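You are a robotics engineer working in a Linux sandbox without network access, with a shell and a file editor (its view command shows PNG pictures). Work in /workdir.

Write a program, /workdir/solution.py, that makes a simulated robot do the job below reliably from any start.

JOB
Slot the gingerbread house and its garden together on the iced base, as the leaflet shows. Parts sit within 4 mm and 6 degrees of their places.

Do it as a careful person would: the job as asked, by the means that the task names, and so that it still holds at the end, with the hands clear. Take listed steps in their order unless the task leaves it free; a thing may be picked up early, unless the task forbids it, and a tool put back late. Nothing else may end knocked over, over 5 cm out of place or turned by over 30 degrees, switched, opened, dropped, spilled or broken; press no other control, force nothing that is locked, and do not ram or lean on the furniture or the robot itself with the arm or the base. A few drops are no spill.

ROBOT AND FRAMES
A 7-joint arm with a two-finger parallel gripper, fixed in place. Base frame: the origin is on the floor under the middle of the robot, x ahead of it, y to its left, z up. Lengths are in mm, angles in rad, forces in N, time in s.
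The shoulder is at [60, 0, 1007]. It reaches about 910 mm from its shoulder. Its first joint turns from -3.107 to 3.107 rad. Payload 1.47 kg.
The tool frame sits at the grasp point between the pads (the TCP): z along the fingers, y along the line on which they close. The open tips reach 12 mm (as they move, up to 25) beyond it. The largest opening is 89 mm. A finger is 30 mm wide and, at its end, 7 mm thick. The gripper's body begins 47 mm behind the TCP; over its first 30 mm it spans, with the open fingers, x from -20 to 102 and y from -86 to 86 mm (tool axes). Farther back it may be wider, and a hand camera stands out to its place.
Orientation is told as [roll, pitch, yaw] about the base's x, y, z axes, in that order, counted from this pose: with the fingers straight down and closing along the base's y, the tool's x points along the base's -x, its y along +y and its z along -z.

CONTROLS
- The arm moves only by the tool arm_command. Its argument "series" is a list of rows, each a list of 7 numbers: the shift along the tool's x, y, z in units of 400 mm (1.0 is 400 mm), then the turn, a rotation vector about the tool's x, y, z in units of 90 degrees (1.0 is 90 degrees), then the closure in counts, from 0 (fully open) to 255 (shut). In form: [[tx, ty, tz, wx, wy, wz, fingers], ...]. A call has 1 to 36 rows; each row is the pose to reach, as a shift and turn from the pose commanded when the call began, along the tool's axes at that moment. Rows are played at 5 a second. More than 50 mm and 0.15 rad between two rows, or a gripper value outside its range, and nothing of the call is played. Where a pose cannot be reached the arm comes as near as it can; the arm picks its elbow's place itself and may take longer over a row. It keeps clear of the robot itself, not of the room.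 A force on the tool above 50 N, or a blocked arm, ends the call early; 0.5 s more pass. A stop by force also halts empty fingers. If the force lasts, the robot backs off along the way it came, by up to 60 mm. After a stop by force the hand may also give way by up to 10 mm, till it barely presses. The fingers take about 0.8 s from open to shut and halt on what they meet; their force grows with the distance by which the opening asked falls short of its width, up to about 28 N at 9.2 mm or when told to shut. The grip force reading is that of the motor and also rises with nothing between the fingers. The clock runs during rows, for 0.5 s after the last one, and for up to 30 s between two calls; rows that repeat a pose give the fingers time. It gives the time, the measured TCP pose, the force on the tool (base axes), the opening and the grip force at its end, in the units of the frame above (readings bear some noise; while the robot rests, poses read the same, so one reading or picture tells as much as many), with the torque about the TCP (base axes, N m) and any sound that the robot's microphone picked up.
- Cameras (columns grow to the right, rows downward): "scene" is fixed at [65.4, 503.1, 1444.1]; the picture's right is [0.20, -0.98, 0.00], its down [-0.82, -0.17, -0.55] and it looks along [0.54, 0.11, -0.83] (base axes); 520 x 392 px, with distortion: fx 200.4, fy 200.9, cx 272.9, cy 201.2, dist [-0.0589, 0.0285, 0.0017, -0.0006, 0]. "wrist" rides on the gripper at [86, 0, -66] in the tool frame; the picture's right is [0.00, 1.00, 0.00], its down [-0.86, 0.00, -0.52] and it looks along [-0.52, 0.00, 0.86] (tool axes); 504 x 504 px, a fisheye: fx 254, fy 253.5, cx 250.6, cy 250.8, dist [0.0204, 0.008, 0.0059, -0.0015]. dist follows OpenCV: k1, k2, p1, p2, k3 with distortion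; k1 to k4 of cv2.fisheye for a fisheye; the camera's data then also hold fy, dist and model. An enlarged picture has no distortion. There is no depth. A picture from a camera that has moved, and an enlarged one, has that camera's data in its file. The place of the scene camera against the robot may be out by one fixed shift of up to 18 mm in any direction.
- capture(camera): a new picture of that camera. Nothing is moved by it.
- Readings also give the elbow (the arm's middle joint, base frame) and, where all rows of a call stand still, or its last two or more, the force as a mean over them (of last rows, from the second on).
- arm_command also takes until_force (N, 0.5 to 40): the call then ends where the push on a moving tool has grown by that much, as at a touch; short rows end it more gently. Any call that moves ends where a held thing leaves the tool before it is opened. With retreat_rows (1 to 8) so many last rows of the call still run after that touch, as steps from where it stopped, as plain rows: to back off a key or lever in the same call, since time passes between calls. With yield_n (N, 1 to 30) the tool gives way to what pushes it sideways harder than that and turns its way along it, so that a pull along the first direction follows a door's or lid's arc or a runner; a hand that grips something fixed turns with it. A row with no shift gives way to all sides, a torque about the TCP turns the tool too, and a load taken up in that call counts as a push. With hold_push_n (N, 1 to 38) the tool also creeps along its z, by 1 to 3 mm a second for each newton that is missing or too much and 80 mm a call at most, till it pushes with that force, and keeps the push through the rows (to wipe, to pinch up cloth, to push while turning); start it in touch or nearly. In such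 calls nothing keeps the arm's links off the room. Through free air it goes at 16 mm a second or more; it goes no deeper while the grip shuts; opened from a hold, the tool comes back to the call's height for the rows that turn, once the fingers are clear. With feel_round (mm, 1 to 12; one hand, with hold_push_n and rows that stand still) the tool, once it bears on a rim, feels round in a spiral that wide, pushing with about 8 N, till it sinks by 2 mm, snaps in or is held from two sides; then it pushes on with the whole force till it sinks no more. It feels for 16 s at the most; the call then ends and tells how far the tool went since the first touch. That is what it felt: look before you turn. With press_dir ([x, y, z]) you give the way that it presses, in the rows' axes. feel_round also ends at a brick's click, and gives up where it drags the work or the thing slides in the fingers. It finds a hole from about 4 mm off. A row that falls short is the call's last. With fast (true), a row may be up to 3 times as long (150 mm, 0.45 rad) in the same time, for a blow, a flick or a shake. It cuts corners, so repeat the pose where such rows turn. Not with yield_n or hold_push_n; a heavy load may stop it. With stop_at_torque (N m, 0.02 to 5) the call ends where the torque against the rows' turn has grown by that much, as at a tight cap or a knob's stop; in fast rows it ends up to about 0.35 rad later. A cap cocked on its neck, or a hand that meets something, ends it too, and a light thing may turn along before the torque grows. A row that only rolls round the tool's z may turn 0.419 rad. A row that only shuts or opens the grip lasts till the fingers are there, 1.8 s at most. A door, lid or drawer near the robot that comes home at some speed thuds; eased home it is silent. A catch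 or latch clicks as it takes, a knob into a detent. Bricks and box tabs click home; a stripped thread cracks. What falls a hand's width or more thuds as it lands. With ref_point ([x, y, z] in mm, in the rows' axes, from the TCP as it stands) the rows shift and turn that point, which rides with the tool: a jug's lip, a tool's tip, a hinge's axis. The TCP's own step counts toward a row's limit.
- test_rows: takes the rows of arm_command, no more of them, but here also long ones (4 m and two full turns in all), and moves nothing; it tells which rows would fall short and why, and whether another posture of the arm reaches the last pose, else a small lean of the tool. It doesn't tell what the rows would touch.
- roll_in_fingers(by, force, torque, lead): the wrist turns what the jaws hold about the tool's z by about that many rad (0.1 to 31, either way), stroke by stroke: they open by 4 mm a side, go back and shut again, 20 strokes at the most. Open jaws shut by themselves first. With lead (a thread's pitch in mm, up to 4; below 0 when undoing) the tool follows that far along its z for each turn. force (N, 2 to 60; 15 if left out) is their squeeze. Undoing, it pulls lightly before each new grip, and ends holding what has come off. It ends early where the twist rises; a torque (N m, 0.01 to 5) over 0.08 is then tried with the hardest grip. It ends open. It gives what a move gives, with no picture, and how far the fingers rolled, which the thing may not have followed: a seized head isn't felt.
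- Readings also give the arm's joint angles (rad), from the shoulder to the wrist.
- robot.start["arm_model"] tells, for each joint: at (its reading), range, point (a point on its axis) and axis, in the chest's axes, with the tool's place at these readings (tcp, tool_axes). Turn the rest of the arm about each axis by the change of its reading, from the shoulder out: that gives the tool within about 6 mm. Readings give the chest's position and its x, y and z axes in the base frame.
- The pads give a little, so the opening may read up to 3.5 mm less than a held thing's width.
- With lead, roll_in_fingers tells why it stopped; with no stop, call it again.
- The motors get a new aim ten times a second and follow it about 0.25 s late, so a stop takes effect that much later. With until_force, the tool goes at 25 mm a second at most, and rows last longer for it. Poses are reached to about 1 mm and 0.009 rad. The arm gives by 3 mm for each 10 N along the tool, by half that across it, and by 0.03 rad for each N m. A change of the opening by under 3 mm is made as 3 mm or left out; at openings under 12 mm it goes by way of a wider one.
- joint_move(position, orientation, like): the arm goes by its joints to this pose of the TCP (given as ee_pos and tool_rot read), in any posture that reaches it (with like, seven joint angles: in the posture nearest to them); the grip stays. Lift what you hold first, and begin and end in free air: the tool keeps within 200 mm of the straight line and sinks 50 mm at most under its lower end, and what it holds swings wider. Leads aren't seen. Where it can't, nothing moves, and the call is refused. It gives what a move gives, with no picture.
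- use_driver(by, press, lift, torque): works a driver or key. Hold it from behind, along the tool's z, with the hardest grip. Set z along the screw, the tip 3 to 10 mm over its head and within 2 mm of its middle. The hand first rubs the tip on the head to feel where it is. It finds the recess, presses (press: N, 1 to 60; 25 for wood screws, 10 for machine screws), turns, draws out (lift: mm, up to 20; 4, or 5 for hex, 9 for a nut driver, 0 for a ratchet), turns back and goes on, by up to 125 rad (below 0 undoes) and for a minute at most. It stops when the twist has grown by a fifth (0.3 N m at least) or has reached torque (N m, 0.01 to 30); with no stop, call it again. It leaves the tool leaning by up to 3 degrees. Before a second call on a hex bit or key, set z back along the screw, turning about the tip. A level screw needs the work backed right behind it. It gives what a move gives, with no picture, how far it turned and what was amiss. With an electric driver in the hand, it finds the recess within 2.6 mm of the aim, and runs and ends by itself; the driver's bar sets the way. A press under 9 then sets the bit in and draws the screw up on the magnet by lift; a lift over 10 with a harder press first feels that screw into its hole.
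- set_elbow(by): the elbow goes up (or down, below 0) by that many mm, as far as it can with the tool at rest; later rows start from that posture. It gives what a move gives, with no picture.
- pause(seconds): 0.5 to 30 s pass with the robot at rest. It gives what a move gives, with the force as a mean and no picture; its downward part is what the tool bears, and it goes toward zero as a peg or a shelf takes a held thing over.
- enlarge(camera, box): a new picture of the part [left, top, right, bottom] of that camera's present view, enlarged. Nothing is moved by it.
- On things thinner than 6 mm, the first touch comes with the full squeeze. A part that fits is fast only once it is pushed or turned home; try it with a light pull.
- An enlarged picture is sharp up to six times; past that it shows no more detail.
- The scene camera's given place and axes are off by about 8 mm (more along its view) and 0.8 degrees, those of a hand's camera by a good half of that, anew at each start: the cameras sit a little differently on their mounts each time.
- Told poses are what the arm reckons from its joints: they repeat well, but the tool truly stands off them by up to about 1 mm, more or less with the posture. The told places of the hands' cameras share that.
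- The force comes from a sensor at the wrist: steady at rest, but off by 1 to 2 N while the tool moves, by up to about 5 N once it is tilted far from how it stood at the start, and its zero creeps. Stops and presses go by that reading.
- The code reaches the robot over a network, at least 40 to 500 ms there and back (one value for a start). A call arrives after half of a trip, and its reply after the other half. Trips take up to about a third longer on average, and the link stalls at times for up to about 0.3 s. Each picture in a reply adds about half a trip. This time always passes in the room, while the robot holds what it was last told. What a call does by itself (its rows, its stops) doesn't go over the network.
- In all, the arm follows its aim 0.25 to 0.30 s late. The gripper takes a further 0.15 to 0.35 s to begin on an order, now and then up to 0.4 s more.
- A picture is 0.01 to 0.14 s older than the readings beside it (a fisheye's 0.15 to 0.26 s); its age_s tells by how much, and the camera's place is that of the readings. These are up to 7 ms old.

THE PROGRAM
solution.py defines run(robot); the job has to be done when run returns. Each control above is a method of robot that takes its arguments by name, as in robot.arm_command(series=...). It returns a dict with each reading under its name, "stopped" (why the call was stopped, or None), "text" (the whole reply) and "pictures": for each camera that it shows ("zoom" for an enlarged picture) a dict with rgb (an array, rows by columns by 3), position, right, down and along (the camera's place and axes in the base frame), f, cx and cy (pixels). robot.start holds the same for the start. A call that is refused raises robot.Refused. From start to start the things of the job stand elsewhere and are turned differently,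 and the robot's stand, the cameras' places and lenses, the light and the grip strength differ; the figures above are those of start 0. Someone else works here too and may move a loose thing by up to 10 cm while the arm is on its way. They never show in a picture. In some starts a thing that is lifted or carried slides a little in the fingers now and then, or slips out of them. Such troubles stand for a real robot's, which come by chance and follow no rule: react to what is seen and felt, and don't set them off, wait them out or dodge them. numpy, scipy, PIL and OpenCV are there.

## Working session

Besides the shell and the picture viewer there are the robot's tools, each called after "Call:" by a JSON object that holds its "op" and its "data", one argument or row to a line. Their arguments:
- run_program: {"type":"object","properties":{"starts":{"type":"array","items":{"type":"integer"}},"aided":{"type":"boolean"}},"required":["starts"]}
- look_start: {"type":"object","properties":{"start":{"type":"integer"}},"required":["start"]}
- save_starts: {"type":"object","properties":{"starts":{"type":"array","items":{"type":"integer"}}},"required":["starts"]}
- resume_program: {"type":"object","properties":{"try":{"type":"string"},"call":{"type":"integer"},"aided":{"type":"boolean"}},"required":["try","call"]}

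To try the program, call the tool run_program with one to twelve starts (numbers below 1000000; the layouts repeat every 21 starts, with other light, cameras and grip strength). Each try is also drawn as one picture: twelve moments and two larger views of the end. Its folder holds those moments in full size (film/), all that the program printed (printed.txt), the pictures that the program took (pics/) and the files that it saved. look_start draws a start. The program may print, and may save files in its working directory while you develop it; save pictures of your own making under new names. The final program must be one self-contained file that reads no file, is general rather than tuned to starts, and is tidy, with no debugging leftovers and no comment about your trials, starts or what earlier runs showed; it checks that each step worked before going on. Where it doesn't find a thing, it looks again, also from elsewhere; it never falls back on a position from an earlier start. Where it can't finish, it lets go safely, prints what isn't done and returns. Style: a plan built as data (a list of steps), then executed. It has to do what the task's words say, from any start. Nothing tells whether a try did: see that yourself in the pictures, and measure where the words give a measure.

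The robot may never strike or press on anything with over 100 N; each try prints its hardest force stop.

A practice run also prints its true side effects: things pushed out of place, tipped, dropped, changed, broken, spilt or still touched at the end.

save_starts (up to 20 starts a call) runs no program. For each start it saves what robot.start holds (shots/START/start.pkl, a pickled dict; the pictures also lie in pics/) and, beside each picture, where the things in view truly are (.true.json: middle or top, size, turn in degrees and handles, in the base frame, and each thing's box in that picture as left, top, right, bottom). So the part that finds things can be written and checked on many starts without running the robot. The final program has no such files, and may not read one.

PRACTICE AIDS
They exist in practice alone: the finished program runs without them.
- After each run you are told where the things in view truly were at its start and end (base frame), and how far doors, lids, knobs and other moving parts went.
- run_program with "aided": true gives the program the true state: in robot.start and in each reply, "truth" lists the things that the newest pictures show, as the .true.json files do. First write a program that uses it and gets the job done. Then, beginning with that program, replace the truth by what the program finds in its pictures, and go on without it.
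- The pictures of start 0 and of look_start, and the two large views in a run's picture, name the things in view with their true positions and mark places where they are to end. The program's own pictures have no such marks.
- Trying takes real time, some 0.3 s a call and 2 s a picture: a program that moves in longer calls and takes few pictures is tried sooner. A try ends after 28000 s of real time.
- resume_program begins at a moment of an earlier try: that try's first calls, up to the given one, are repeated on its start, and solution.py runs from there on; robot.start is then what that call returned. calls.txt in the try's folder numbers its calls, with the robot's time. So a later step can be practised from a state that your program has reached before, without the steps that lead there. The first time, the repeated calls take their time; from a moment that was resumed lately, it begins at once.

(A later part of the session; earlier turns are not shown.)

```bash
cd /workdir && sed -n 1,290p src/70_scene.py
```

```text
# ---------------------------------------------------------------------------------------------
# Looking, and getting about
# ---------------------------------------------------------------------------------------------

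class Eyes:
    """Takes the pictures."""

    def __init__(self, robot, arm):
        self.robot, self.arm, self.wide = robot, arm, robot.start["pictures"]
        self.told_mount = inverse(arm.pose) @ told_pose(self.wide["wrist"])
        self.cameras = {"wrist": Camera(self.told_mount), "scene": Camera(np.eye(4))}
        for name, camera in self.cameras.items():
            camera.gains = grey_gains(self.wide[name]["rgb"])

    def view(self, name, picture):
        carrier = Frame(self.arm.pose if name == "wrist" else told_pose(picture))
        shape = hand(round(self.arm.opening))[name == "scene"]
        return View(picture, self.cameras[name], carrier, Body("hand", shape, self.arm.pose))

    def look(self, name, points=None):
        """A view from that camera, enlarged round the points where they are in sight."""
        wide = self.view(name, self.wide[name])
        places = np.zeros((0, 2)) if points is None else wide.project(points)
        places = places[wide.shows(places, 0)]
        if len(places):
            size = int(np.clip(np.ptp(places, axis=0).max(), 84, 300))
            corner = np.clip((places.min(0) + places.max(0) - size) / 2, 0, (wide.width - size, wide.height - size))
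            left, top = corner.astype(int).tolist()
            picture = self.robot.enlarge(camera=name, box=[left, top, left + size, top + size])["pictures"]["zoom"]
        else:
            picture = self.robot.capture(camera=name)["pictures"][name]
        if name == "wrist":
            self.arm.sighted(told_pose(picture) @ inverse(self.told_mount))
        return self.view(name, picture)


def around(body, margin):
    """The corners of a box round the body."""
    return carry(body.pose, list(product(*zip(body.shape.low - margin, body.shape.high + margin))))


def side_in_sight(part, lenses, bodies):
    """How much of a part's side, or of the snowman's face, can be seen from each of the lenses' places."""
    points = carry(part.pose, part.shape.points[::len(part.shape.points) // 24 + 1])
    sights = unit(lenses[:, None] - points)
    rays = points[:, None] + sights[:, :, None] * np.arange(5, 125, 5)[:, None]
    size, facing = part.shape.high - part.shape.low, sights @ part.pose[:3, :2]
    seen = -2 * facing[..., 1] if part.kind is SNOWMEN else np.abs(facing) @ unit(size[1::-1])
    for body in bodies:
        if body is not part and body.shape.distance(carry(inverse(body.pose), points), 90).min() < 90:
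            seen *= body.shape.distance(carry(inverse(body.pose), rays), 1).min(-1) > 0
    return seen.mean(1)


class Mover:
    """Takes the hand, and what it holds, from place to place without touching anything."""

    ROOM = 16.0
    LENS = np.array([86.0, 0.0, -66.0])
    UNSEEN = (Body("loose things", TABLE, shift(z=TABLE_HEIGHT + 52)),)

    def __init__(self, arm, bodies):
        self.arm, self.kinematics, self.bodies = arm, arm.kinematics, bodies

    def room(self, poses, cap=ROOM, also=()):
        arm, poses = self.arm, np.reshape(poses, (-1, 4, 4))
        others = [body for body in self.bodies if not body.rides_on(arm.tool)] + list(also)
        moving = [(hand(round(arm.opening))[1], np.eye(4))]
        moving += [(body.shape, inverse(arm.pose) @ body.pose) for body in self.bodies if body.rides_on(arm.tool)]
        return np.min([clearance(shape, poses @ T, others, cap) for shape, T in moving], 0)

    def passable(self, poses, room):
        steps = np.array(steps_through(poses, 12, 0.08))
        return self.kinematics.strain(steps).max() < np.inf and self.room(steps, room + 0.1).min() >= room

    def ways_out(self, T):
        """Poses in free air to which a straight move leads from the pose, with their distances."""
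        room = min(6, self.room(T)[0]) - 1
        for lift, pull in product((0, 35, 70, 110, 160, 230), (0, 60, 140)):
            way = shift(*(lift * Z - pull * self.kinematics.outward(T[:3, 3]))) @ T
            if self.kinematics.strain(way) < np.inf and self.room(way, also=self.UNSEEN)[0] >= self.ROOM:
                if lift + pull == 0 or self.kinematics.stretch(T) > 640 or self.passable([T, way], room):
                    yield lift + 1.5 * pull, way

    def route(self, goal):
        arm = self.arm
        (posture,), (awkward,) = self.kinematics.postures(goal)
        if awkward == np.inf:
            raise Trouble("a pose is out of reach")
        windings, (distance, angle) = arm.windings(goal, posture), apart(arm.pose, goal)
        if distance < 130 and angle < 0.5 and not windings:
            if self.passable([arm.pose, goal], min(6, *self.room([arm.pose, goal])) - 1.5):
                return [goal]
        pairs = product(self.ways_out(arm.pose), self.ways_out(goal))
        for (_, out), (_, back) in sorted(pairs, key=lambda pair: pair[0][0] + pair[1][0]):
            sweep = arm.sweep(out, back, windings)
            if self.passable(sweep, self.ROOM - 1):
                return sweep + [goal]
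        raise Trouble("no way is free")

    def travel(self, goal):
        arm = self.arm
        for attempt in range(3):
            if attempt == 2 or (arm.is_tangled() and (attempt or apart(arm.pose, goal)[0] > 130)):
                self.untangle()
            if self.kinematics.swivel(arm.joints) > 0.35:
                arm.raise_elbow()
            if arm.follow(self.route(goal)):
                return
            if arm.stopped:
                break
        raise Trouble("the arm didn't get through")

    def untangle(self):
        """Goes high up, and there by the joints into the usual posture."""
        arm = self.arm
        outward = self.kinematics.outward(arm.pose[:3, 3])
        high = self.kinematics.points[1] * (1, 1, 0) + 400 * outward + (TABLE_HEIGHT + 400) * Z
        ways = [way for _, way in sorted(self.ways_out(arm.pose), key=lambda way: way[0])]
        arm.follow(ways[:1] + [pose(arm.pose[:3, :3], high)])
        if arm.pose[2, 3] > TABLE_HEIGHT + 270:
            T = shift(*high) @ tool_turn(bearing(outward))
            arm.jump(T, self.kinematics.postures(T)[0][0])

    def vantages(self, point, distances, part=None):
        """Goes to one pose after another from which the hand camera sees the point, each from a new side.

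        With a part, it prefers poses that show the part's side.
        """
        outward, used = bearing(self.kinematics.outward(point)), []
        leans = [(0, 0), (40, 0), (55, 0)] + [(25, towards) for towards in range(0, 360, 60)]
        turns = np.array([tool_turn(outward + yaw * DEG, lean * DEG, outward + towards * DEG)
                          for yaw in range(-140, 141, 35) for lean, towards in leans])
        sights = unit([(-0.18, 0, 1)] + ([(-0.3, -0.8, 1), (-0.3, 0.8, 1)] if part else []))

        def angles(A, B):
            return np.arccos(np.clip((np.einsum("kij,ij->k", A[:, :3, :3], B[:3, :3]) - 1) / 2, -1, 1))

        for distance in distances:
            poses = np.concatenate([shift(*point) @ turns @ shift(*-self.LENS - distance * sight) for sight in sights])
            lenses = carry_many(poses, self.LENS[None])[:, 0]
            costs = self.kinematics.postures(poses)[1] + 0.5 * leaning(poses) + 0.3 * angles(poses, self.arm.pose)
            for T, lens in used:
                costs += 2 * ramp(-angles(poses, T), -1.6, 0) + 3 * ramp(unit(lenses - point) @ unit(lens - point), 0.8, 1)
            if part:
                costs -= 7 * side_in_sight(part, lenses, self.bodies)
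            costs[self.room(poses, 30) < 30] = np.inf
            for k in np.argsort(costs)[:min(6, np.isfinite(costs).sum())]:
                try:
                    self.travel(poses[k])
                except Trouble:
                    continue
                used.append((poses[k], lenses[k]))
                yield
                break

    def overview(self, heading, lean):
        """Goes high up, to look over the table in that direction."""
        shoulder = self.kinematics.points[1] * (1, 1, 0)
        T = shift(*shoulder) @ turn(Z, heading) @ shift(330 + 160 * lean, 0, TABLE_HEIGHT + 370) @ tool_turn(0, lean)
        if self.arm.pose[2, 3] < TABLE_HEIGHT + 340:
            with suppress(Trouble):
                return self.travel(T)
        if not self.arm.jump(T, self.kinematics.postures(T)[0][0]):
            self.travel(T)


# ---------------------------------------------------------------------------------------------
# Keeping track of where things are
# ---------------------------------------------------------------------------------------------

# Each board's shape, its marks while nothing has been taken from it, and those that last.
BOARDS = {"base": (BASE, BASE_MARKS, BASE_MARKS), "rack": (RACK, FULL_RACK_MARKS, RACK_MARKS),
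          "tray": (TRAY, FULL_TRAY_MARKS, TRAY_MARKS)}
ON_TABLE = freedom((5, 5, 0.03), (0.03, 0.03, 1.5))
JUST_MEASURED = freedom((1.5, 1.5, 0.03), (0.03, 0.03, 0.4))
UNDER_HAND = freedom((5, 5, 1), (0.15, 0.15, 1.5))
UPSETS = (np.eye(4), rocked(X, 11), rocked(X, -11), shift(z=DEPTH), rocked(Y, 7), rocked(Y, -7))


class Scene:
    """Finds the things on the table and measures them."""

    def __init__(self, eyes, mover):
        self.eyes, self.mover, self.bodies = eyes, mover, mover.bodies
        self.table = Body("table", TABLE, shift(z=TABLE_HEIGHT))
        self.boards = {name: Body(name, shape, np.eye(4)) for name, (shape, *_) in BOARDS.items()}
        self.base, self.leaflet = self.boards["base"], Body("leaflet", LEAFLET, np.eye(4))
        self.parts = [Part(step, step.stock, self.boards[step.board]) if step.board else Part(step, np.eye(4))
                      for step in PLAN]
        self.bodies.append(self.table)
        self.surveyed = False

    def load(self, board):
        return [board] + [part for part in self.parts if part.parent is board]

    def know(self, *bodies):
        self.bodies += [body for body in bodies if body not in self.bodies]

    def forget(self, body):
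        self.bodies[:] = [other for other in self.bodies if other is not body]

    def fit(self, views, bodies, free, reach, priors=None):
        """A fit in which boards lie level on the table, and the fixed camera may be a little off."""
        level = {board: spot(*board.position[:2], self.table.position[2] - board.shape.low[2], bearing(board.pose[:, 0]))
                 for board in self.boards.values() if board in free}
        fixed = self.eyes.cameras["scene"]
        if any(view.camera is fixed for view in views):
            free = {fixed: freedom(1.5, 0.02)} | free
        return Fit(views, bodies, free, self.bodies, reach, level | (priors or {}))

    def look_over(self, turns, lean=25):
        """Wide views of the table from high up, round the direction of the base."""
        heading, views = bearing(self.mover.kinematics.outward(self.base.position)), []
        for angle in turns:
            with suppress(Trouble):
                self.mover.overview(np.clip(heading + angle * DEG, -2, 2), lean * DEG)
            views.append(self.eyes.look("wrist"))
        return views

    def survey(self):
        """Finds the boards and the leaflet, and calibrates both cameras on them."""
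        eyes, height = self.eyes, self.table.position[2]
        first = [eyes.view(name, picture) for name, picture in eyes.wide.items()]
        self.base.local = max((vote([view], BASE_MARKS, height) for view in first), key=lambda found: found[0])[1]
        views = self.look_over((0,), 50) + self.look_over((40, 0, -40))
        for board in self.boards.values():
            self.guess_board(board, views)
            self.know(*self.load(board))
        self.leaflet.local = vote(views, LEAFLET_MARKS, height, 100, 6)[1]
        if clearance(LEAFLET, self.leaflet.pose, self.boards.values(), 5)[0] > -5:
            self.know(self.leaflet)
        for board in self.boards.values():
            self.find_board(board, self.calibrate if board is self.base else self.measure_board)
        self.calibrate_fixed_camera()
        self.surveyed = True
        return views

    def guess_board(self, board, views):
        _, at_first, lasting = BOARDS[board.name]
        pattern, near = (lasting, board.pose) if self.surveyed else (at_first, None)
        board.local = vote(views, pattern, self.table.position[2], near=near)[1] @ shift(z=BOARD)

    def find_board(self, board, measure):
        """Measures a board where it should be; if it isn't there, looks for it, farther round each time."""
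        last = board.local
        for turns in ((), (0, 40, -40), (80, 20, -20, -80), (120, 60, -60, -120)):
            if turns:
                self.guess_board(board, self.look_over(turns))
            if measure(board):
                return
            board.local = last
        raise Trouble(f"the {board.name} isn't to be seen")

    def calibrate(self, base):
        """Measures the base from several sides, and with it the hand camera's mount and colour cast."""
        camera, views, fit = self.eyes.cameras["wrist"], [], None
        for _ in self.mover.vantages(base.position, (320, 220, 220, 220)):
            views.append(self.eyes.look("wrist", around(base, 10)))
            if len(views) == 1:
                self.balance(views[0])
                if self.fit(views, [base], {base: freedom(10, (0.5, 0.5, 3))}, 14).support(base)[1] < 0.5:
                    return False
        if len(views) > 2:
            fit = self.fit(views, [base], {base: freedom(10, (0.05, 0.05, 3)), camera: freedom(5, 0.6)}, 10,
                           {camera: self.eyes.told_mount})
            self.table.local = shift(z=base.position[2] + BASE.low[2])
        return fit is not None and fit.support(base)[1] > 0.6

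    def balance(self, view):
        """Sets a camera's gains so that the icing on the base is white."""
        cells = np.array(list(product(range(-120, 121, 4), range(-100, 101, 4), [0])))
        places = view.project(carry(self.base.pose, cells))
        columns, rows = places[view.shows(places)].astype(int).T
        if len(rows) > 200:
            view.camera.gains = grey_gains(view.picture["rgb"][rows, columns])
            view.balance()

    def calibrate_fixed_camera(self):
        camera = self.eyes.cameras["scene"]
        views = [self.eyes.look("scene", around(board, 25)) for board in self.boards.values()]
        self.balance(views[0])
        for view in views:
            view.balance()
        seen, guessed = vote(views[:1], BASE_MARKS, self.table.position[2])
        offset = self.base.position - guessed[:3, 3] - BOARD * Z
        if seen > 0.5 and np.linalg.norm(offset) < 50:
            camera.local = shift(*(offset @ views[0].pose[:3, :3]))
        bodies = [body for board in self.boards.values() for body in self.load(board)]
        self.fit(views, bodies, {camera: freedom(15, 1)}, 14, {camera: np.eye(4)})
```

```bash
cd /workdir && sed -n 291,540p src/70_scene.py
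```

```text
    def measure_board(self, board):
        """Measures a board and what stands on it from above. Tells whether it is there."""
        for _ in self.mover.vantages(carry(board.pose, board.shape.centre), (320, 260)):
            view = self.eyes.look("wrist", around(board, 20))
            fit = self.fit([view], self.load(board), {board: freedom((10, 10, 1.5), (0.15, 0.15, 3))}, 16)
            found, shares = np.array([fit.support(body) for body in self.load(board)]).T
            if (found[0] > 80 and shares[0] > 0.65) or found.sum() > 0.5 * (found / (shares + 1e-9)).sum() + 20:
                return True
        return False

    def misfits(self, board):
        """The parts on a board that a look from above doesn't show as they should be."""
        for _ in self.mover.vantages(carry(board.pose, board.shape.centre), (300,)):
            fit = self.fit([self.eyes.look("wrist", around(board, 20))], self.load(board), {board: ON_TABLE}, 8)
            return [part for part in self.load(board)[1:] if fit.support(part)[1] < 0.5]
        return []

    def measure(self, part, closely):
        """Measures a part where it should be, or from afar its board. Tells whether it is there."""
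        board = part.parent
        view = self.eyes.look("wrist", around(part, 90 if board and not closely else 30))
        if not board:
            part.put(part.pose, Frame(shift(*part.middle)))
            fit = self.fit([view], [part], {part.parent: ON_TABLE}, 6 if closely else 10)
        elif closely:
            fit = self.fit([view], self.load(board), {part: part.kind.play, board: JUST_MEASURED}, 3.5)
        else:
            fit = self.fit([view], self.load(board), {board: ON_TABLE}, 10)
        found = fit.finds(part) or (board and not closely and fit.finds(board))
        if not found:
            fit.undo()
        part.put(part.pose, board)
        return found

    def measure_held(self, part, place, wary):
        """Measures how the part lies in the fingers, and the board under it. Tells whether the board is there.

        The hand camera judges heights poorly. So the part is taken to sit as deep in the fingers as it
        did, unless a wary look with both cameras shows plainly that it has slid.
        """
        board, goal, hold = place.parent, Body("", part.shape, place.goal()), part.parent
        near = [body for body in self.load(board)[1:] if np.linalg.norm(body.position - goal.position) < 110]
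        view = self.eyes.look("wrist", np.r_[around(part, 8), around(goal, 20)])

        def fitted(views, slid, reach):
            free = {board: UNDER_HAND, hold: hold.play(slid)} | {body: freedom(0.5, 0.3) for body in near}
            fit = self.fit(views, [board, part] + near, free, reach, {hold: hold.likeliest()})
            found = any(fit.finds(body) for body in [board] + near)
            fit.undo(near if found else free)
            return fit, found

        if wary and hold.flat:
            fit, _ = fitted([view, self.eyes.look("scene", around(goal, 70))], True, 8)
            slip = between(fit.before[hold], hold.local)
            if not (fit.finds(part) and (hold.felt or slip[2] < -4 or abs(slip[4]) > 2.3 * DEG)):
                hold.local = fit.before[hold]
        fit, found = fitted([view], False, 5)
        if part.kind is CANES and hold.flat:
            self.count_stripes(view, part, fit.before[hold])
        hold.measured |= found
        return found

    def count_stripes(self, view, cane, before):
        """Finds the tilt of a held cane. Its stripes look alike, so the fit starts from several."""
        hold, results = cane.parent, []
        start = before @ shift(y=between(before, hold.local)[1])
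        for angle in (0, 3, -3, 6, -6):
            hold.local = start @ turn(Y, angle * DEG)
            fit = self.fit([view], [cane], {hold: freedom((1.5, 0.05, 0.02), (0.15, 3, 0.15))}, 2.5, {hold: start})
            results.append((fit.support(cane)[0] * (1 - 0.01 * abs(angle)), hold.local))
        hold.local = max(results, key=lambda result: result[0])[1]

    def examine(self, part, from_here=False):
        """Tells whether a part is about where it should be, and measures it."""
        if part.kind is not SNOWMEN:
            return bool(self.look_round(part, from_here))
        for _ in range(3):
            views = self.look_round(part)
            if not views:
                return False
            before = part.pose
            if not self.find_nose(part, views):
                part.local = part.local @ turn(Z, 120 * DEG)
            if apart(before, part.pose)[1] < 25 * DEG:
                break
        return True

    def look_round(self, part, from_here=False):
        """Measures a part from two sides. Returns the views, if they show it."""
        points, board = around(part, 25), part.parent
        views = [self.eyes.look("wrist", points)] if from_here else []
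        for _ in self.mover.vantages(points.mean(0), [200] * (2 - len(views)), part):
            views.append(self.eyes.look("wrist", points))
        free = {part: part.kind.misfit if board else freedom(3, 5)}
        if board:
            free |= {board: ON_TABLE} | {view.carrier: freedom(0.5, 0.12) for view in views}
        believed, best, found = part.local, 0.0, {}
        for k, upset in enumerate(UPSETS):
            part.local = believed @ upset
            fit = self.fit(views, self.load(board) if board else [part], free, 6)
            share = fit.support(part)[1] - 0.15 * (k > 0)
            if fit.finds(part) and share > max(best, 0.4):
                best, found = share, {frame: frame.local for frame in free}
            fit.undo()
            if best > 0.65:
                break
        for frame, local in ({part: believed} | found).items():
            frame.local = local
        if found and not board:
            self.lay_level(part)
        return views if found else []

    def relief(self):
        """The height of the table, or of a board, in each cell of the map, and whether a slot is there."""
        height = self.table.position[2]
        low, high = (np.array([board.shape.distance(carry(inverse(board.pose), plane(height + z))) < 0
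                               for board in self.boards.values()]) for z in (4, 16))
        relief = np.max([np.where(cells, board.position[2], height) for cells, board in zip(low, self.boards.values())], 0)
        return relief, maximum_filter((low & ~high).any(0), 3)

    def lay_level(self, part):
        """Takes a part that is seen all but at rest on the table or on a board to lie just so."""
        up, middle = part.level_side(), part.middle
        if up is not None:
            T = stood(part.shape, turn(np.cross(up, Z), 1) @ pose(part.pose[:3, :3]))
            ground = [self.table] + list(self.boards.values())
            for floor in [body.position[2] for body in ground]:
                there = shift(*middle[:2], floor) @ T
                if abs(carry(there, part.shape.centre)[2] - middle[2]) < 3:
                    if abs(clearance(part.shape, there, ground, 1)[0]) < 0.5:
                        return part.put(there)

    def find(self, part, views=()):
        """Searches for a part that isn't where it should be. Tells whether it is found."""
        self.forget(part)
        tried = []
        for point in self.hunches(part, views):
            if sum(np.linalg.norm(point - other) < 30 for other in tried) < 2:
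                tried.append(point)
                if self.identify(part, point):
                    return True
        return False

    def hunches(self, part, views):
        """Where to look for a part: wherever something stands out, and on the boards.

        With no views to start from, the part was seen before, and the search spreads from there.
        """
        height, last = self.table.position[2] + 28, None if views else part.middle[:2]
        if not views:
            yield np.r_[last, height]
        for turns in ((0, 40, -40), (20, -20, -65, 65), (0, 45, 90, -45, -90)):
            points = list(self.oddities(views or self.look_over(turns), height)[:4])
            points += [np.r_[carry(board.pose, board.shape.centre)[:2], height] for board in self.boards.values()]
            yield from points if last is None else sorted(points, key=lambda point: np.linalg.norm(point[:2] - last))
            views = ()

    def oddities(self, views, height):
        """Points within reach where the views show something unknown on the table, the plainest first."""
        known, cells = [body for body in self.bodies if body is not self.table], plane(height)
        busy, seen = sum(corners_and_curves(view, view.cover(known + [view.hand], 4) | view.cover(
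            [body for body in known if body is self.leaflet], 20), height) for view in views)
        reach = np.linalg.norm((cells - self.mover.kinematics.points[1])[..., :2], axis=-1)
        score = busy / (seen + 1) * (reach > 250) * (reach < 950)
        for body in known:
            if body.parent is None:
                margin = 28 if body is self.leaflet else 8
                score *= body.shape.distance(carry(inverse(body.pose), cells - 18 * Z), 30) > margin
        peaks = (score == maximum_filter(score, 19)) & (score > 0.03)
        return cells[peaks][np.argsort(-score[peaks])]

    def identify(self, part, point):
        """Looks from several sides whether the part is near the point, and measures how it lies.

        Where something like it shows, but not how it lies, it looks again, at that thing's side.
        """
        views = []
        for count, radius in ((3, 140), (2, part.shape.radius + 55), (2, part.shape.radius + 55)):
            area = point + np.c_[np.r_[circle(radius), circle(radius / 2)], np.zeros(48)]
            vantages = self.mover.vantages(point, [240] * count, part if views else None)
            views = views[-2:] + [self.eyes.look("wrist", area) for _ in vantages]
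            likely, fits = self.recognise(part, point, views) if len(views) > 1 else (False, False)
            if fits:
                self.know(part)
                if part.kind is SNOWMEN:
                    self.find_nose(part, views)
                if self.examine(part):
                    return True
                self.forget(part)
            if not (likely or fits):
                return False
            point = part.middle
        return False

    def recognise(self, part, point, views):
        """Tells whether the views show something like the part, and whether its outline fits; if so, puts it there."""
        known = [body for body in self.bodies if body is not self.table]
        ghost, middle = Body(part.name, part.shape, np.eye(4)), shift(*part.shape.centre)

        def tried(T):
            ghost.put(T, Frame(T @ middle))
            fit = Fit(views, [ghost], {ghost.parent: freedom(4, 6)}, self.bodies + [ghost], 4)
            found, share = fit.support(ghost)
            if part.kind is CANES:
                share = min(share, 1.6 * fit.support(ghost, top=40)[1])
            gap = clearance(part.shape, ghost.pose, self.bodies, 10)[0]
            adrift = max(ramp(gap, 2.5, 8), ramp(-gap, 2, 4))
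            found *= all(np.mean(body.shape.distance(carry(inverse(body.pose) @ ghost.pose, part.shape.points)) < 1) < 0.6
                         for body in known if isinstance(body, Part))
            return found * share ** 2 * (1 - 0.8 * adrift), found > 30 and share > 0.55, ghost.pose

        def best(results):
            return max(results, key=lambda result: result[0])

        sheets = [Sheet(view, part.shape, point, known) for view in views]
        poses = np.array(likely_poses(sheets, part.kind, point, *self.relief()) + [part.pose])
        agreement = sum(sheet.agreement(poses) for sheet in sheets)
        first = best(map(tried, poses))
        alike = first[2] @ part.kind.lookalikes
        alike = alike[np.argsort(-sum(sheet.agreement(alike) for sheet in sheets))[:24]]
        _, fits, T = best([first, *map(tried, alike)])
        likely = agreement.max() > 0.3
        if fits or likely:
            part.put(T if fits else poses[agreement.argmax()])
        return likely, fits

    def find_nose(self, snowman, views):
        """Turns the snowman about his axis to where the views show his nose. Tells whether they do."""
        angles, nose = np.arange(0, 360, 1.5) * DEG, np.array([(0, -y, 38) for y in (12.2, 13.2, 14.2)])
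        points = carry_many(snowman.pose @ np.array([turn(Z, angle) for angle in angles]), nose)
        score = np.zeros(len(angles))
        for view in views:
            depth, _ = view.trace(points[:, 1], [Body("", Shape(*SNOWMAN.solids[:-1]), snowman.pose)])
            clear = depth > np.linalg.norm(points[:, 1] - view.pose[:3, 3], axis=1)
            score += clear * likeness(ORANGE, view.sample(view.project(points))).mean(1)
        score = gaussian_filter1d(score, 2.5, mode="wrap")
        if score.max() > 0.25:
            snowman.local = snowman.local @ turn(Z, angles[score.argmax()])
        return score.max() > 0.25
```

```bash
cd /workdir && cat src/75_insert.py src/80_build.py
```

```text
# ---------------------------------------------------------------------------------------------
# Setting a part in by sight and touch
# ---------------------------------------------------------------------------------------------

class Guess:
    """The odds of where an opening truly is, counted from where it is seen to be."""

    CELL = 0.1
    GRID = np.stack(np.meshgrid(*[np.arange(-50, 51) * CELL] * 2, indexing="ij"), -1)

    def __init__(self, window, across, doubt):
        """The sight is surer across the pads than along them."""
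        self.window = window
        distance = np.hypot(self.GRID @ across / 0.7, self.GRID @ (across[1], -across[0]) / 1.1) / doubt
        self.odds = (1 + distance ** 2 / 4) ** -3

    def best(self):
        chance = uniform_filter(self.odds, 2 * np.round(self.window / self.CELL) + 1, mode="constant")
        chance = gaussian_filter(chance, 0.3 / self.CELL, mode="constant")
        return self.GRID[np.unravel_index(chance.argmax(), chance.shape)]

    def rule_out(self, offset, widening, far_end, push):
        """Takes in that the part met something at the offset.

        far_end holds the log odds that its +x end did, and push is the sideways force on it.
        """
        miss = offset - self.GRID
        along, across = np.moveaxis(expit((self.window + widening - np.abs(miss)) / 0.15), -1, 0)
        self.odds *= 0.05 + 0.5 * (1 - across) + across * (1 - along) * expit(far_end * np.sign(miss[..., 0]))
        self.odds *= expit(-2 * ramp(np.linalg.norm(push), 0.6, 1.6) * (miss @ unit(push)))
        self.odds /= self.odds.sum()


class Insertion:
    """Brings the held part over a place, lines it up by sight and lowers it by touch.

    Levels are heights over the place. The last rim that the part has to pass is sharp, so there it
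    goes down step by step: at rest the wrist feels a touch too light to turn the part in the fingers.
    By then the part has sunk by about the give.
    """

    TOUCH, PRESS, STEP, GIVE = 1.3, 3.0, 1.2, 0.9

    def __init__(self, scene, part):
        self.scene, self.arm, self.part, self.hold = scene, scene.mover.arm, part, part.parent
        self.place, self.doubt = self.hold.place, 1 if self.hold.origin.parent else 1.5
        self.interlocks = self.place.entry > 2 * DEPTH
        self.rim = DEPTH if self.interlocks else self.place.entry

    def over(self, level, offset=(0, 0)):
        """The tool's pose that has the part at that level and offset."""
        return self.place.goal(offset, level) @ inverse(self.part.pose) @ self.arm.pose

    def error(self):
        return between(self.place.pose, self.part.pose @ inverse(self.place.stance))

    def level(self):
        return self.error()[2]

    def check_grip(self):
        if not self.arm.holds(self.hold.width):
            raise Trouble(f"the {self.part.name} slipped out")

    def look(self, wary=False):
        """Measures the part and the base. Tells whether the part seems to have slid in the fingers."""
        self.check_grip()
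        before = self.hold.local
        if not self.scene.measure_held(self.part, self.place, wary):
            raise Trouble("the base isn't where it was")
        slip = between(before, self.hold.local)
        return abs(slip[2]) > 2.5 or abs(slip[4]) > 3 * DEG

    def line_up(self, level, offset):
        for _ in range(3):
            if np.linalg.norm(self.error()[3:]) > 0.3 * DEG:
                self.arm.settle(self.over(level, offset), self.place.pose[:3, 2])

    def lower(self, level, offset, step):
        way = [self.over(self.level() - 1, offset), self.over(level, offset)]
        return self.arm.follow(way, step=step, until_force=self.PRESS)

    def lift(self, level):
        self.arm.follow([shift(*(level - self.level()) * self.place.pose[:3, 2]) @ self.arm.pose], step=2.5)

    def load(self, rest):
        """The force and the torque on the tool since it read so, in the place's axes."""
        return (self.arm.wrench - rest) @ self.place.pose[:3, :3]

    def feel_down(self, top, bottom, offset):
        """Steps down till the part bears on something. Tells whether it does."""
        rest = self.arm.wrench
        return any(not self.arm.send([self.over(level, offset)] * 3) or self.load(rest)[0, 2] > self.TOUCH
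                   for level in np.arange(top, bottom, -self.STEP))

    def probe(self, offset):
        """Lowers the part at the offset till it meets something. Returns the load then."""
        rest = self.arm.wrench
        if self.level() > self.rim + 9:
            if self.interlocks and self.level() > self.place.entry:
                self.line_up(self.place.entry + 5, offset)
            if not self.lower(self.rim + 5, offset, 1.8):
                return self.load(rest)
            self.look()
        self.line_up(self.rim + 4.5, offset)
        rest = self.arm.wrench
        if not self.feel_down(self.rim + 2 * self.STEP, self.rim - 4, offset):
            self.lower(-2.5, offset, 0.9)
        return self.load(rest)

    def sound(self, top):
        """Touches the base beside the opening, till sight and touch agree on how far the part reaches down.

        Tells whether they differed.
        """
        beside = (0, 8)
        for attempt in range(3):
            self.lift(top)
            self.arm.follow([self.over(top, beside)], step=2.5, swing=0.03)
            self.feel_down(top - self.STEP, self.rim - 12, beside)
            self.check_grip()
            early, top = self.level() - self.rim + self.GIVE, self.rim + 8
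            if abs(early) < 2:
                self.lift(self.rim + 4.5)
                return attempt > 0
            self.hold.let_out(early)
            self.lift(top)
            self.look(wary=True)
        return True

    def far_end(self, force, torque):
        """The log odds that the foot of the part was met at its +x end, and not at the other."""
        points, goal = carry(self.place.stance, self.part.shape.points), self.place.pose
        half = points[points[:, 2] < 1, 0].max() * (self.rim == DEPTH)
        x, _, z = carry(inverse(goal), self.arm.pose[:3, 3]) - self.error()[:3]
        spot_x = x + (-z * force[0] - torque[1]) / max(force[2], self.TOUCH)
        return np.clip(2 * half * spot_x / 30 ** 2, -2.5, 2.5)

    def first_guess(self):
        return Guess(self.place.window, unit(self.hold.pose[:3, 1] @ self.place.pose[:3, :2]), self.doubt)

    def may_let_go(self, attempt):
        """Tells whether the part is in, or at least so far between its fellows that it can't fall."""
        early = self.level() - self.rim
        if self.interlocks and attempt > 4:
            return early < 3
        return early < (-4.8 if self.rim else 14)

    def run(self):
        """Tells whether the part went in."""
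        entry, in_slot = self.place.entry, self.place.entry == DEPTH
        self.scene.mover.travel(self.over(entry + 18))
        if self.place.parent is None:
            self.lower(0.8, (0, 0), 1.2)
            return True
        if self.look(wary=True) and in_slot:
            self.sound(self.rim + 14)
        elif apart(self.arm.pose, self.over(entry + 14))[0] > 6:
            self.arm.follow([self.over(entry + 16)], step=4)
        guess = self.first_guess()
        for attempt in range(6 if self.hold.lay_level else 14):
            force, torque = self.probe(guess.best())
            self.check_grip()
            if self.may_let_go(attempt):
                return True
            early = self.level() - self.rim + self.GIVE
            guess.rule_out(self.error()[:2], 1.2 * (early > 15), self.far_end(force, torque), force[:2])
            if self.interlocks and 2.5 < early < 14:
                self.hold.let_out(early)
                guess = self.first_guess()
            elif in_slot and (abs(early) > 2 or attempt % 5 == 1) and self.sound(self.level() + DEPTH + 3):
                guess = self.first_guess()
            self.lift(max(self.level(), self.rim) + 4.5)
            if self.look(wary=attempt % 2 or self.hold.felt) and in_slot:
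                self.sound(self.rim + 9)
        return False


# ---------------------------------------------------------------------------------------------
# Doing the steps
# ---------------------------------------------------------------------------------------------

class Builder:
    """Carries out the plan.

    The arm goes on for about the overrun before a drop is felt.
    """

    ROUNDS, OVERRUN, TOLERANCE = 16, 70.0, np.array([4, 6 * DEG])

    def __init__(self, robot):
        self.arm = Arm(robot)
        self.kinematics = self.arm.kinematics
        self.mover = Mover(self.arm, [])
        self.scene = Scene(Eyes(robot, self.arm), self.mover)
        self.planner, self.base = Planner(self.scene), self.scene.base

    def prepare(self):
        self.arm.fingers(gap_for(THICK))
        views = self.scene.survey()
        for part in self.scene.parts:
            if part.step.board is None:
                self.scene.find(part, views)
        with suppress(Trouble):
            self.draw_rack_near()

    def draw_rack_near(self):
        """Pulls the rack round a little by one of its parts, if its far parts are hard to reach."""
        rack, kinematics = self.scene.boards["rack"], self.kinematics
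        load = self.scene.load(rack)
        others = [body for body in self.scene.bodies if body not in load and body is not self.scene.table]
        far = [part for part in load[1:] if part.kind in (WALLS, GABLES)]
        middle = shift(*RACK.centre)

        def moved(x, y, degrees):
            return rack.pose @ middle @ spot(x, y, 0, degrees * DEG) @ inverse(middle)

        def effort(x, y, degrees):
            total = 3 * any((x, y, degrees)) + np.hypot(x, y) / 30 + abs(degrees) / 15
            for part in far:
                grips, widths, costs = grips_of(part.kind)
                usual = (grips[:, 2, 2] < -0.7) & (widths == THICK)
                poses = moved(x, y, degrees) @ part.local @ grips[usual]
                total += np.min(costs[usual] + 2 * leaning(poses) + 2 * kinematics.strain(shift(z=25) @ poses))
            return total

        shifts = [(0, 0)] + [tuple(point) for radius in (20, 38) for point in circle(radius, 0, 0, 7, np.pi, 2 * np.pi)]
        moves = sorted(((*point, degrees) for point in shifts for degrees in range(-21, 22, 7)),
                       key=lambda move: effort(*move))
        for move in moves[:moves.index((0, 0, 0))]:
            way = steps_through([rack.pose, moved(*move)], 8, 0.05)
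            if clearance(RACK, way, others, 7).min() >= min(6, clearance(RACK, rack.pose, others, 7)[0] - 1):
                return self.drag(rack, way[-1])

    def drag(self, board, goal):
        """Slides a board over the table by a part that stands in it."""
        for handle in [part for part in self.scene.load(board)[1:] if part.kind is FENCES]:
            transfer = self.planner.best(handle, [Place(handle.pose, board, 0)])
            if transfer:
                grip = self.grasp(handle, transfer).grip
                way = steps_through([board.pose, goal], 2, 0.01)
                self.arm.follow([T @ handle.local @ grip for T in way], step=3, swing=0.02, until_force=25)
                board.local = self.arm.pose @ inverse(handle.local @ grip)
                self.let_go(transfer.width)
                return self.scene.find_board(board, self.scene.measure_board)

    def approach(self, part, grip, opening):
        """Looks at the part on the way to it, and brings the fingers to it."""
        arm = self.arm
        arm.fingers(opening)
        for back, closely in ((2.5 * STANDOFF, False), (STANDOFF, True)):
            T = part.pose @ grip @ shift(z=-back)
            if self.kinematics.postures(T)[1][0] == np.inf or self.mover.room(T)[0] < 3:
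                T = part.pose @ grip @ shift(z=-STANDOFF)
            self.mover.travel(T)
            if not self.scene.measure(part, closely):
                raise Trouble(f"the {part.name} isn't where it was")
        T, gently = part.pose @ grip, 0 if part.parent else 7
        if arm.follow([T @ shift(z=4 - STANDOFF), T @ shift(z=-gently)], step=4.5, until_force=4.5) and gently:
            arm.follow([T], step=1.2, until_force=3)
        if apart(arm.pose, T)[0] > (4 if gently else 2.5):
            part.vain_grips.append(T)
            self.back_off()
            raise Trouble(f"the fingers met something at the {part.name}")

    def slide(self, part, transfer):
        """Presses the fingertips on a flat part and draws it over the ground."""
        arm = self.arm
        self.approach(part, transfer.grip, transfer.width)
        move = transfer.place.pose @ inverse(part.pose)
        way = steps_through([arm.aim, shift(z=-move[2, 3]) @ move @ arm.aim], 2.5, 0.03)
        held = inverse(arm.pose) @ part.pose
        for rows in [[arm.aim] * 8] + [way[k:k + 30] for k in range(0, len(way), 30)]:
            height = shift(z=arm.aim[2, 3] - rows[0][2, 3])
            if not arm.send([height @ T for T in rows], hold_push_n=6, press_dir=(-Z @ arm.aim[:3, :3]).tolist()):
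                break
        there = arm.pose @ held
        part.put(shift(z=part.position[2] - there[2, 3]) @ there)
        self.back_off()
        if not self.scene.examine(part):
            raise Trouble(f"the {part.name} didn't slide along")

    def grasp(self, part, transfer):
        """Closes the fingers on the part. Returns the transfer as gripped."""
        arm = self.arm
        self.approach(part, transfer.grip, gap_for(transfer.width))
        lean = np.arctan2(*part.pose[2, 1:3])
        if part.parent and transfer.width < 10 and DEG < abs(lean) < 12 * DEG:
            part.local = part.local @ shift(z=5) @ turn(X, -lean) @ shift(z=-5)
            arm.follow([part.pose @ transfer.grip], step=3, swing=0.04, until_force=4.5)
        off = between(part.pose @ transfer.grip, arm.pose) * (1, 0, 1, 0, 1, 0)
        arm.fingers(transfer.width - part.kind.squeeze - 4 * ramp(transfer.width, 20, 60))
        if not arm.holds(transfer.width):
            part.vain_grips.append(arm.pose)
            self.let_go(transfer.width)
            raise Trouble(f"the fingers missed the {part.name}")
        return transfer._replace(grip=transfer.grip @ twist(off))

    def back_off(self):
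        self.arm.follow([self.arm.aim @ shift(z=-STANDOFF)], step=10)

    def let_go(self, width):
        self.arm.fingers(gap_for(width))
        self.back_off()

    def is_covered(self, part):
        """Tells whether a part of a later step is in place over this one."""
        later = [other for other in self.scene.parts[self.scene.parts.index(part) + 1:] if other.parent is self.base]
        return part.parent is self.base and clearance(part.shape, shift(z=20) @ part.pose, later, 1)[0] < -2

    def way_up(self):
        """The move that frees a loose part once it is held: straight up, or aslant from under something."""
        def rubbing(way):
            poses = [shift(*way * distance) @ self.arm.aim for distance in range(4, 37, 4)]
            return ramp(-self.mover.room(poses, 2), -1, 2).sum() - way[2] + self.kinematics.strain(poses[-1]) / 10

        return 30 * min([Z] + [unit((x, y, z)) for z in (6, 2, 0.8, 0.2) for x, y in circle(1, count=8)], key=rubbing)

    def pick(self, part, transfer):
        """Takes the part up."""
        arm, depth = self.arm, part.step.entry if part.parent is self.base else STOCK_DEPTH
        transfer = self.grasp(part, transfer)
        origin = Place(part.pose, part.parent, depth)
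        Hold(arm.tool, part, transfer, origin)
        if not arm.follow([shift(*((depth + 9) * Z if origin.parent else self.way_up())) @ arm.aim], step=4):
            raise Trouble(f"the {part.name} didn't come up")

    def sits(self, part):
        """Tells whether the part is in its place. At first it has to be well within the tolerance."""
        there = part in self.scene.bodies and not part.rides_on(self.arm.tool)
        return there and np.max(part.error(self.base) / self.TOLERANCE) < (0.75 if part.puts < 3 else 0.95)

    def put(self, part):
        """Sets the held part where it is to go, lets go and looks at it."""
        hold = part.parent
        while not Insertion(self.scene, part).run():
            if not hold.lay_level:
                raise Trouble(f"the {part.name} won't go in")
            hold.place = Place(hold.origin.pose, None, 0)
        part.put(hold.place.goal() @ part.kind.settles if hold.place.parent else part.pose, self.base)
        if self.sits(part):
            part.puts += 1
        else:
            part.put(part.pose)
        self.let_go(hold.width)
        if not self.scene.examine(part, from_here=True):
            raise Trouble(f"the {part.name} isn't where it was put")
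        if part.parent and not self.sits(part):
            self.scene.examine(part)

    def stands(self, part):
        """Tells whether the part stands in a board about as it should, wherever that board is now."""
        if part.parent:
            self.scene.find_board(part.parent, self.scene.measure_board)
            self.scene.know(part)
            if self.scene.examine(part):
                return True
        self.scene.forget(part)
        return False

    def recover(self, part):
        """Finds out how things stand after a trouble."""
        arm, scene = self.arm, self.scene
        if part.rides_on(arm.tool):
            hold = part.parent
            if arm.holds(hold.width):
                return scene.find_board(self.base, scene.measure_board)
            part.put(part.pose)
            scene.forget(part)
            self.let_go(hold.width)
            back, on = ((place.goal() - part.pose)[:3, 3] * (1, 1, 0) for place in (hold.origin, hold.place))
            way_back = np.linalg.norm(back)
            fell = shift(*unit(back) * min(way_back, self.OVERRUN)) @ part.pose
            for place, close in ((hold.place, np.linalg.norm(on) < 15), (hold.origin, way_back < 2 * self.OVERRUN)):
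                part.put(place.goal(), place.parent)
                if close and self.stands(part):
                    return
            part.put(fell)
        elif part in scene.bodies:
            self.stands(part)

    def inspect(self, part):
        """Looks at a part once more. What differs from before has to be seen twice."""
        sat = self.sits(part)
        if not self.is_covered(part) and not (self.scene.examine(part) and self.sits(part) == sat):
            if not self.scene.examine(part):
                self.scene.forget(part)

    def search(self, part):
        """Finds a lost part, and checks the things that it may have struck."""
        if not self.scene.find(part):
            part.rounds += self.ROUNDS // 2
            return
        for board in self.scene.boards.values():
            if clearance(part.shape, part.pose, [board], 120)[0] < 120:
                for other in self.scene.misfits(board):
                    self.inspect(other)

    def advance(self, part):
        """Does the next thing that brings the part nearer to its place."""
        try:
            if part not in self.scene.bodies:
                self.search(part)
            elif part.rides_on(self.arm.tool):
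                self.put(part)
            elif self.is_covered(part):
                raise Trouble(f"something rests on the {part.name}")
            elif transfer := self.planner.onward(part) or self.planner.aside(part):
                self.pick(part, transfer)
                self.put(part)
            elif transfer := self.planner.slide(part):
                self.slide(part, transfer)
            else:
                raise Trouble(f"no grip suits the {part.name}")
        except Trouble:
            with suppress(Trouble):
                self.recover(part)
        if self.sits(part):
            part.put(part.pose, self.base)

    def work_off(self):
        """Works on the first step that isn't done, till all are."""
        while undone := [part for part in self.scene.parts if not self.sits(part)]:
            part = max(undone, key=lambda part: part.rides_on(self.arm.tool))
            part.rounds += 1
            if part.rounds > self.ROUNDS:
                raise Trouble(f"the {part.name} can't be put in its place")
            self.advance(part)

    def build(self):
        self.prepare()
        self.work_off()
        for part in self.scene.parts:
            self.inspect(part)
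        self.work_off()

    def withdraw(self):
        """Sets down what the hand may still hold, and takes the hand clear."""
        arm, scene = self.arm, self.scene
        for part in [part for part in scene.parts if part.rides_on(arm.tool)]:
            hold = part.parent
            with suppress(Trouble):
                self.mover.travel(shift(z=hold.origin.entry + 15) @ hold.origin.pose @ inverse(part.pose) @ arm.pose)
            arm.follow([shift(z=scene.table.position[2] - arm.pose[2, 3]) @ arm.aim], step=4, until_force=3)
            part.put(part.pose)
            self.let_go(hold.width)
        with suppress(Trouble):
            self.mover.overview(np.clip(bearing(self.kinematics.outward(self.base.position)), -2, 2), 0)


def run(robot):
    builder = Builder(robot)
    try:
        builder.build()
    except (Trouble, robot.Refused) as trouble:
        print(f"Stopped: {trouble}.")
    left = [part.name for part in builder.scene.parts if not builder.sits(part)]
    with suppress(robot.Refused):
        builder.withdraw()
    print(f"Not in place: {', '.join(left)}." if left else "The house and its garden are built.")
```

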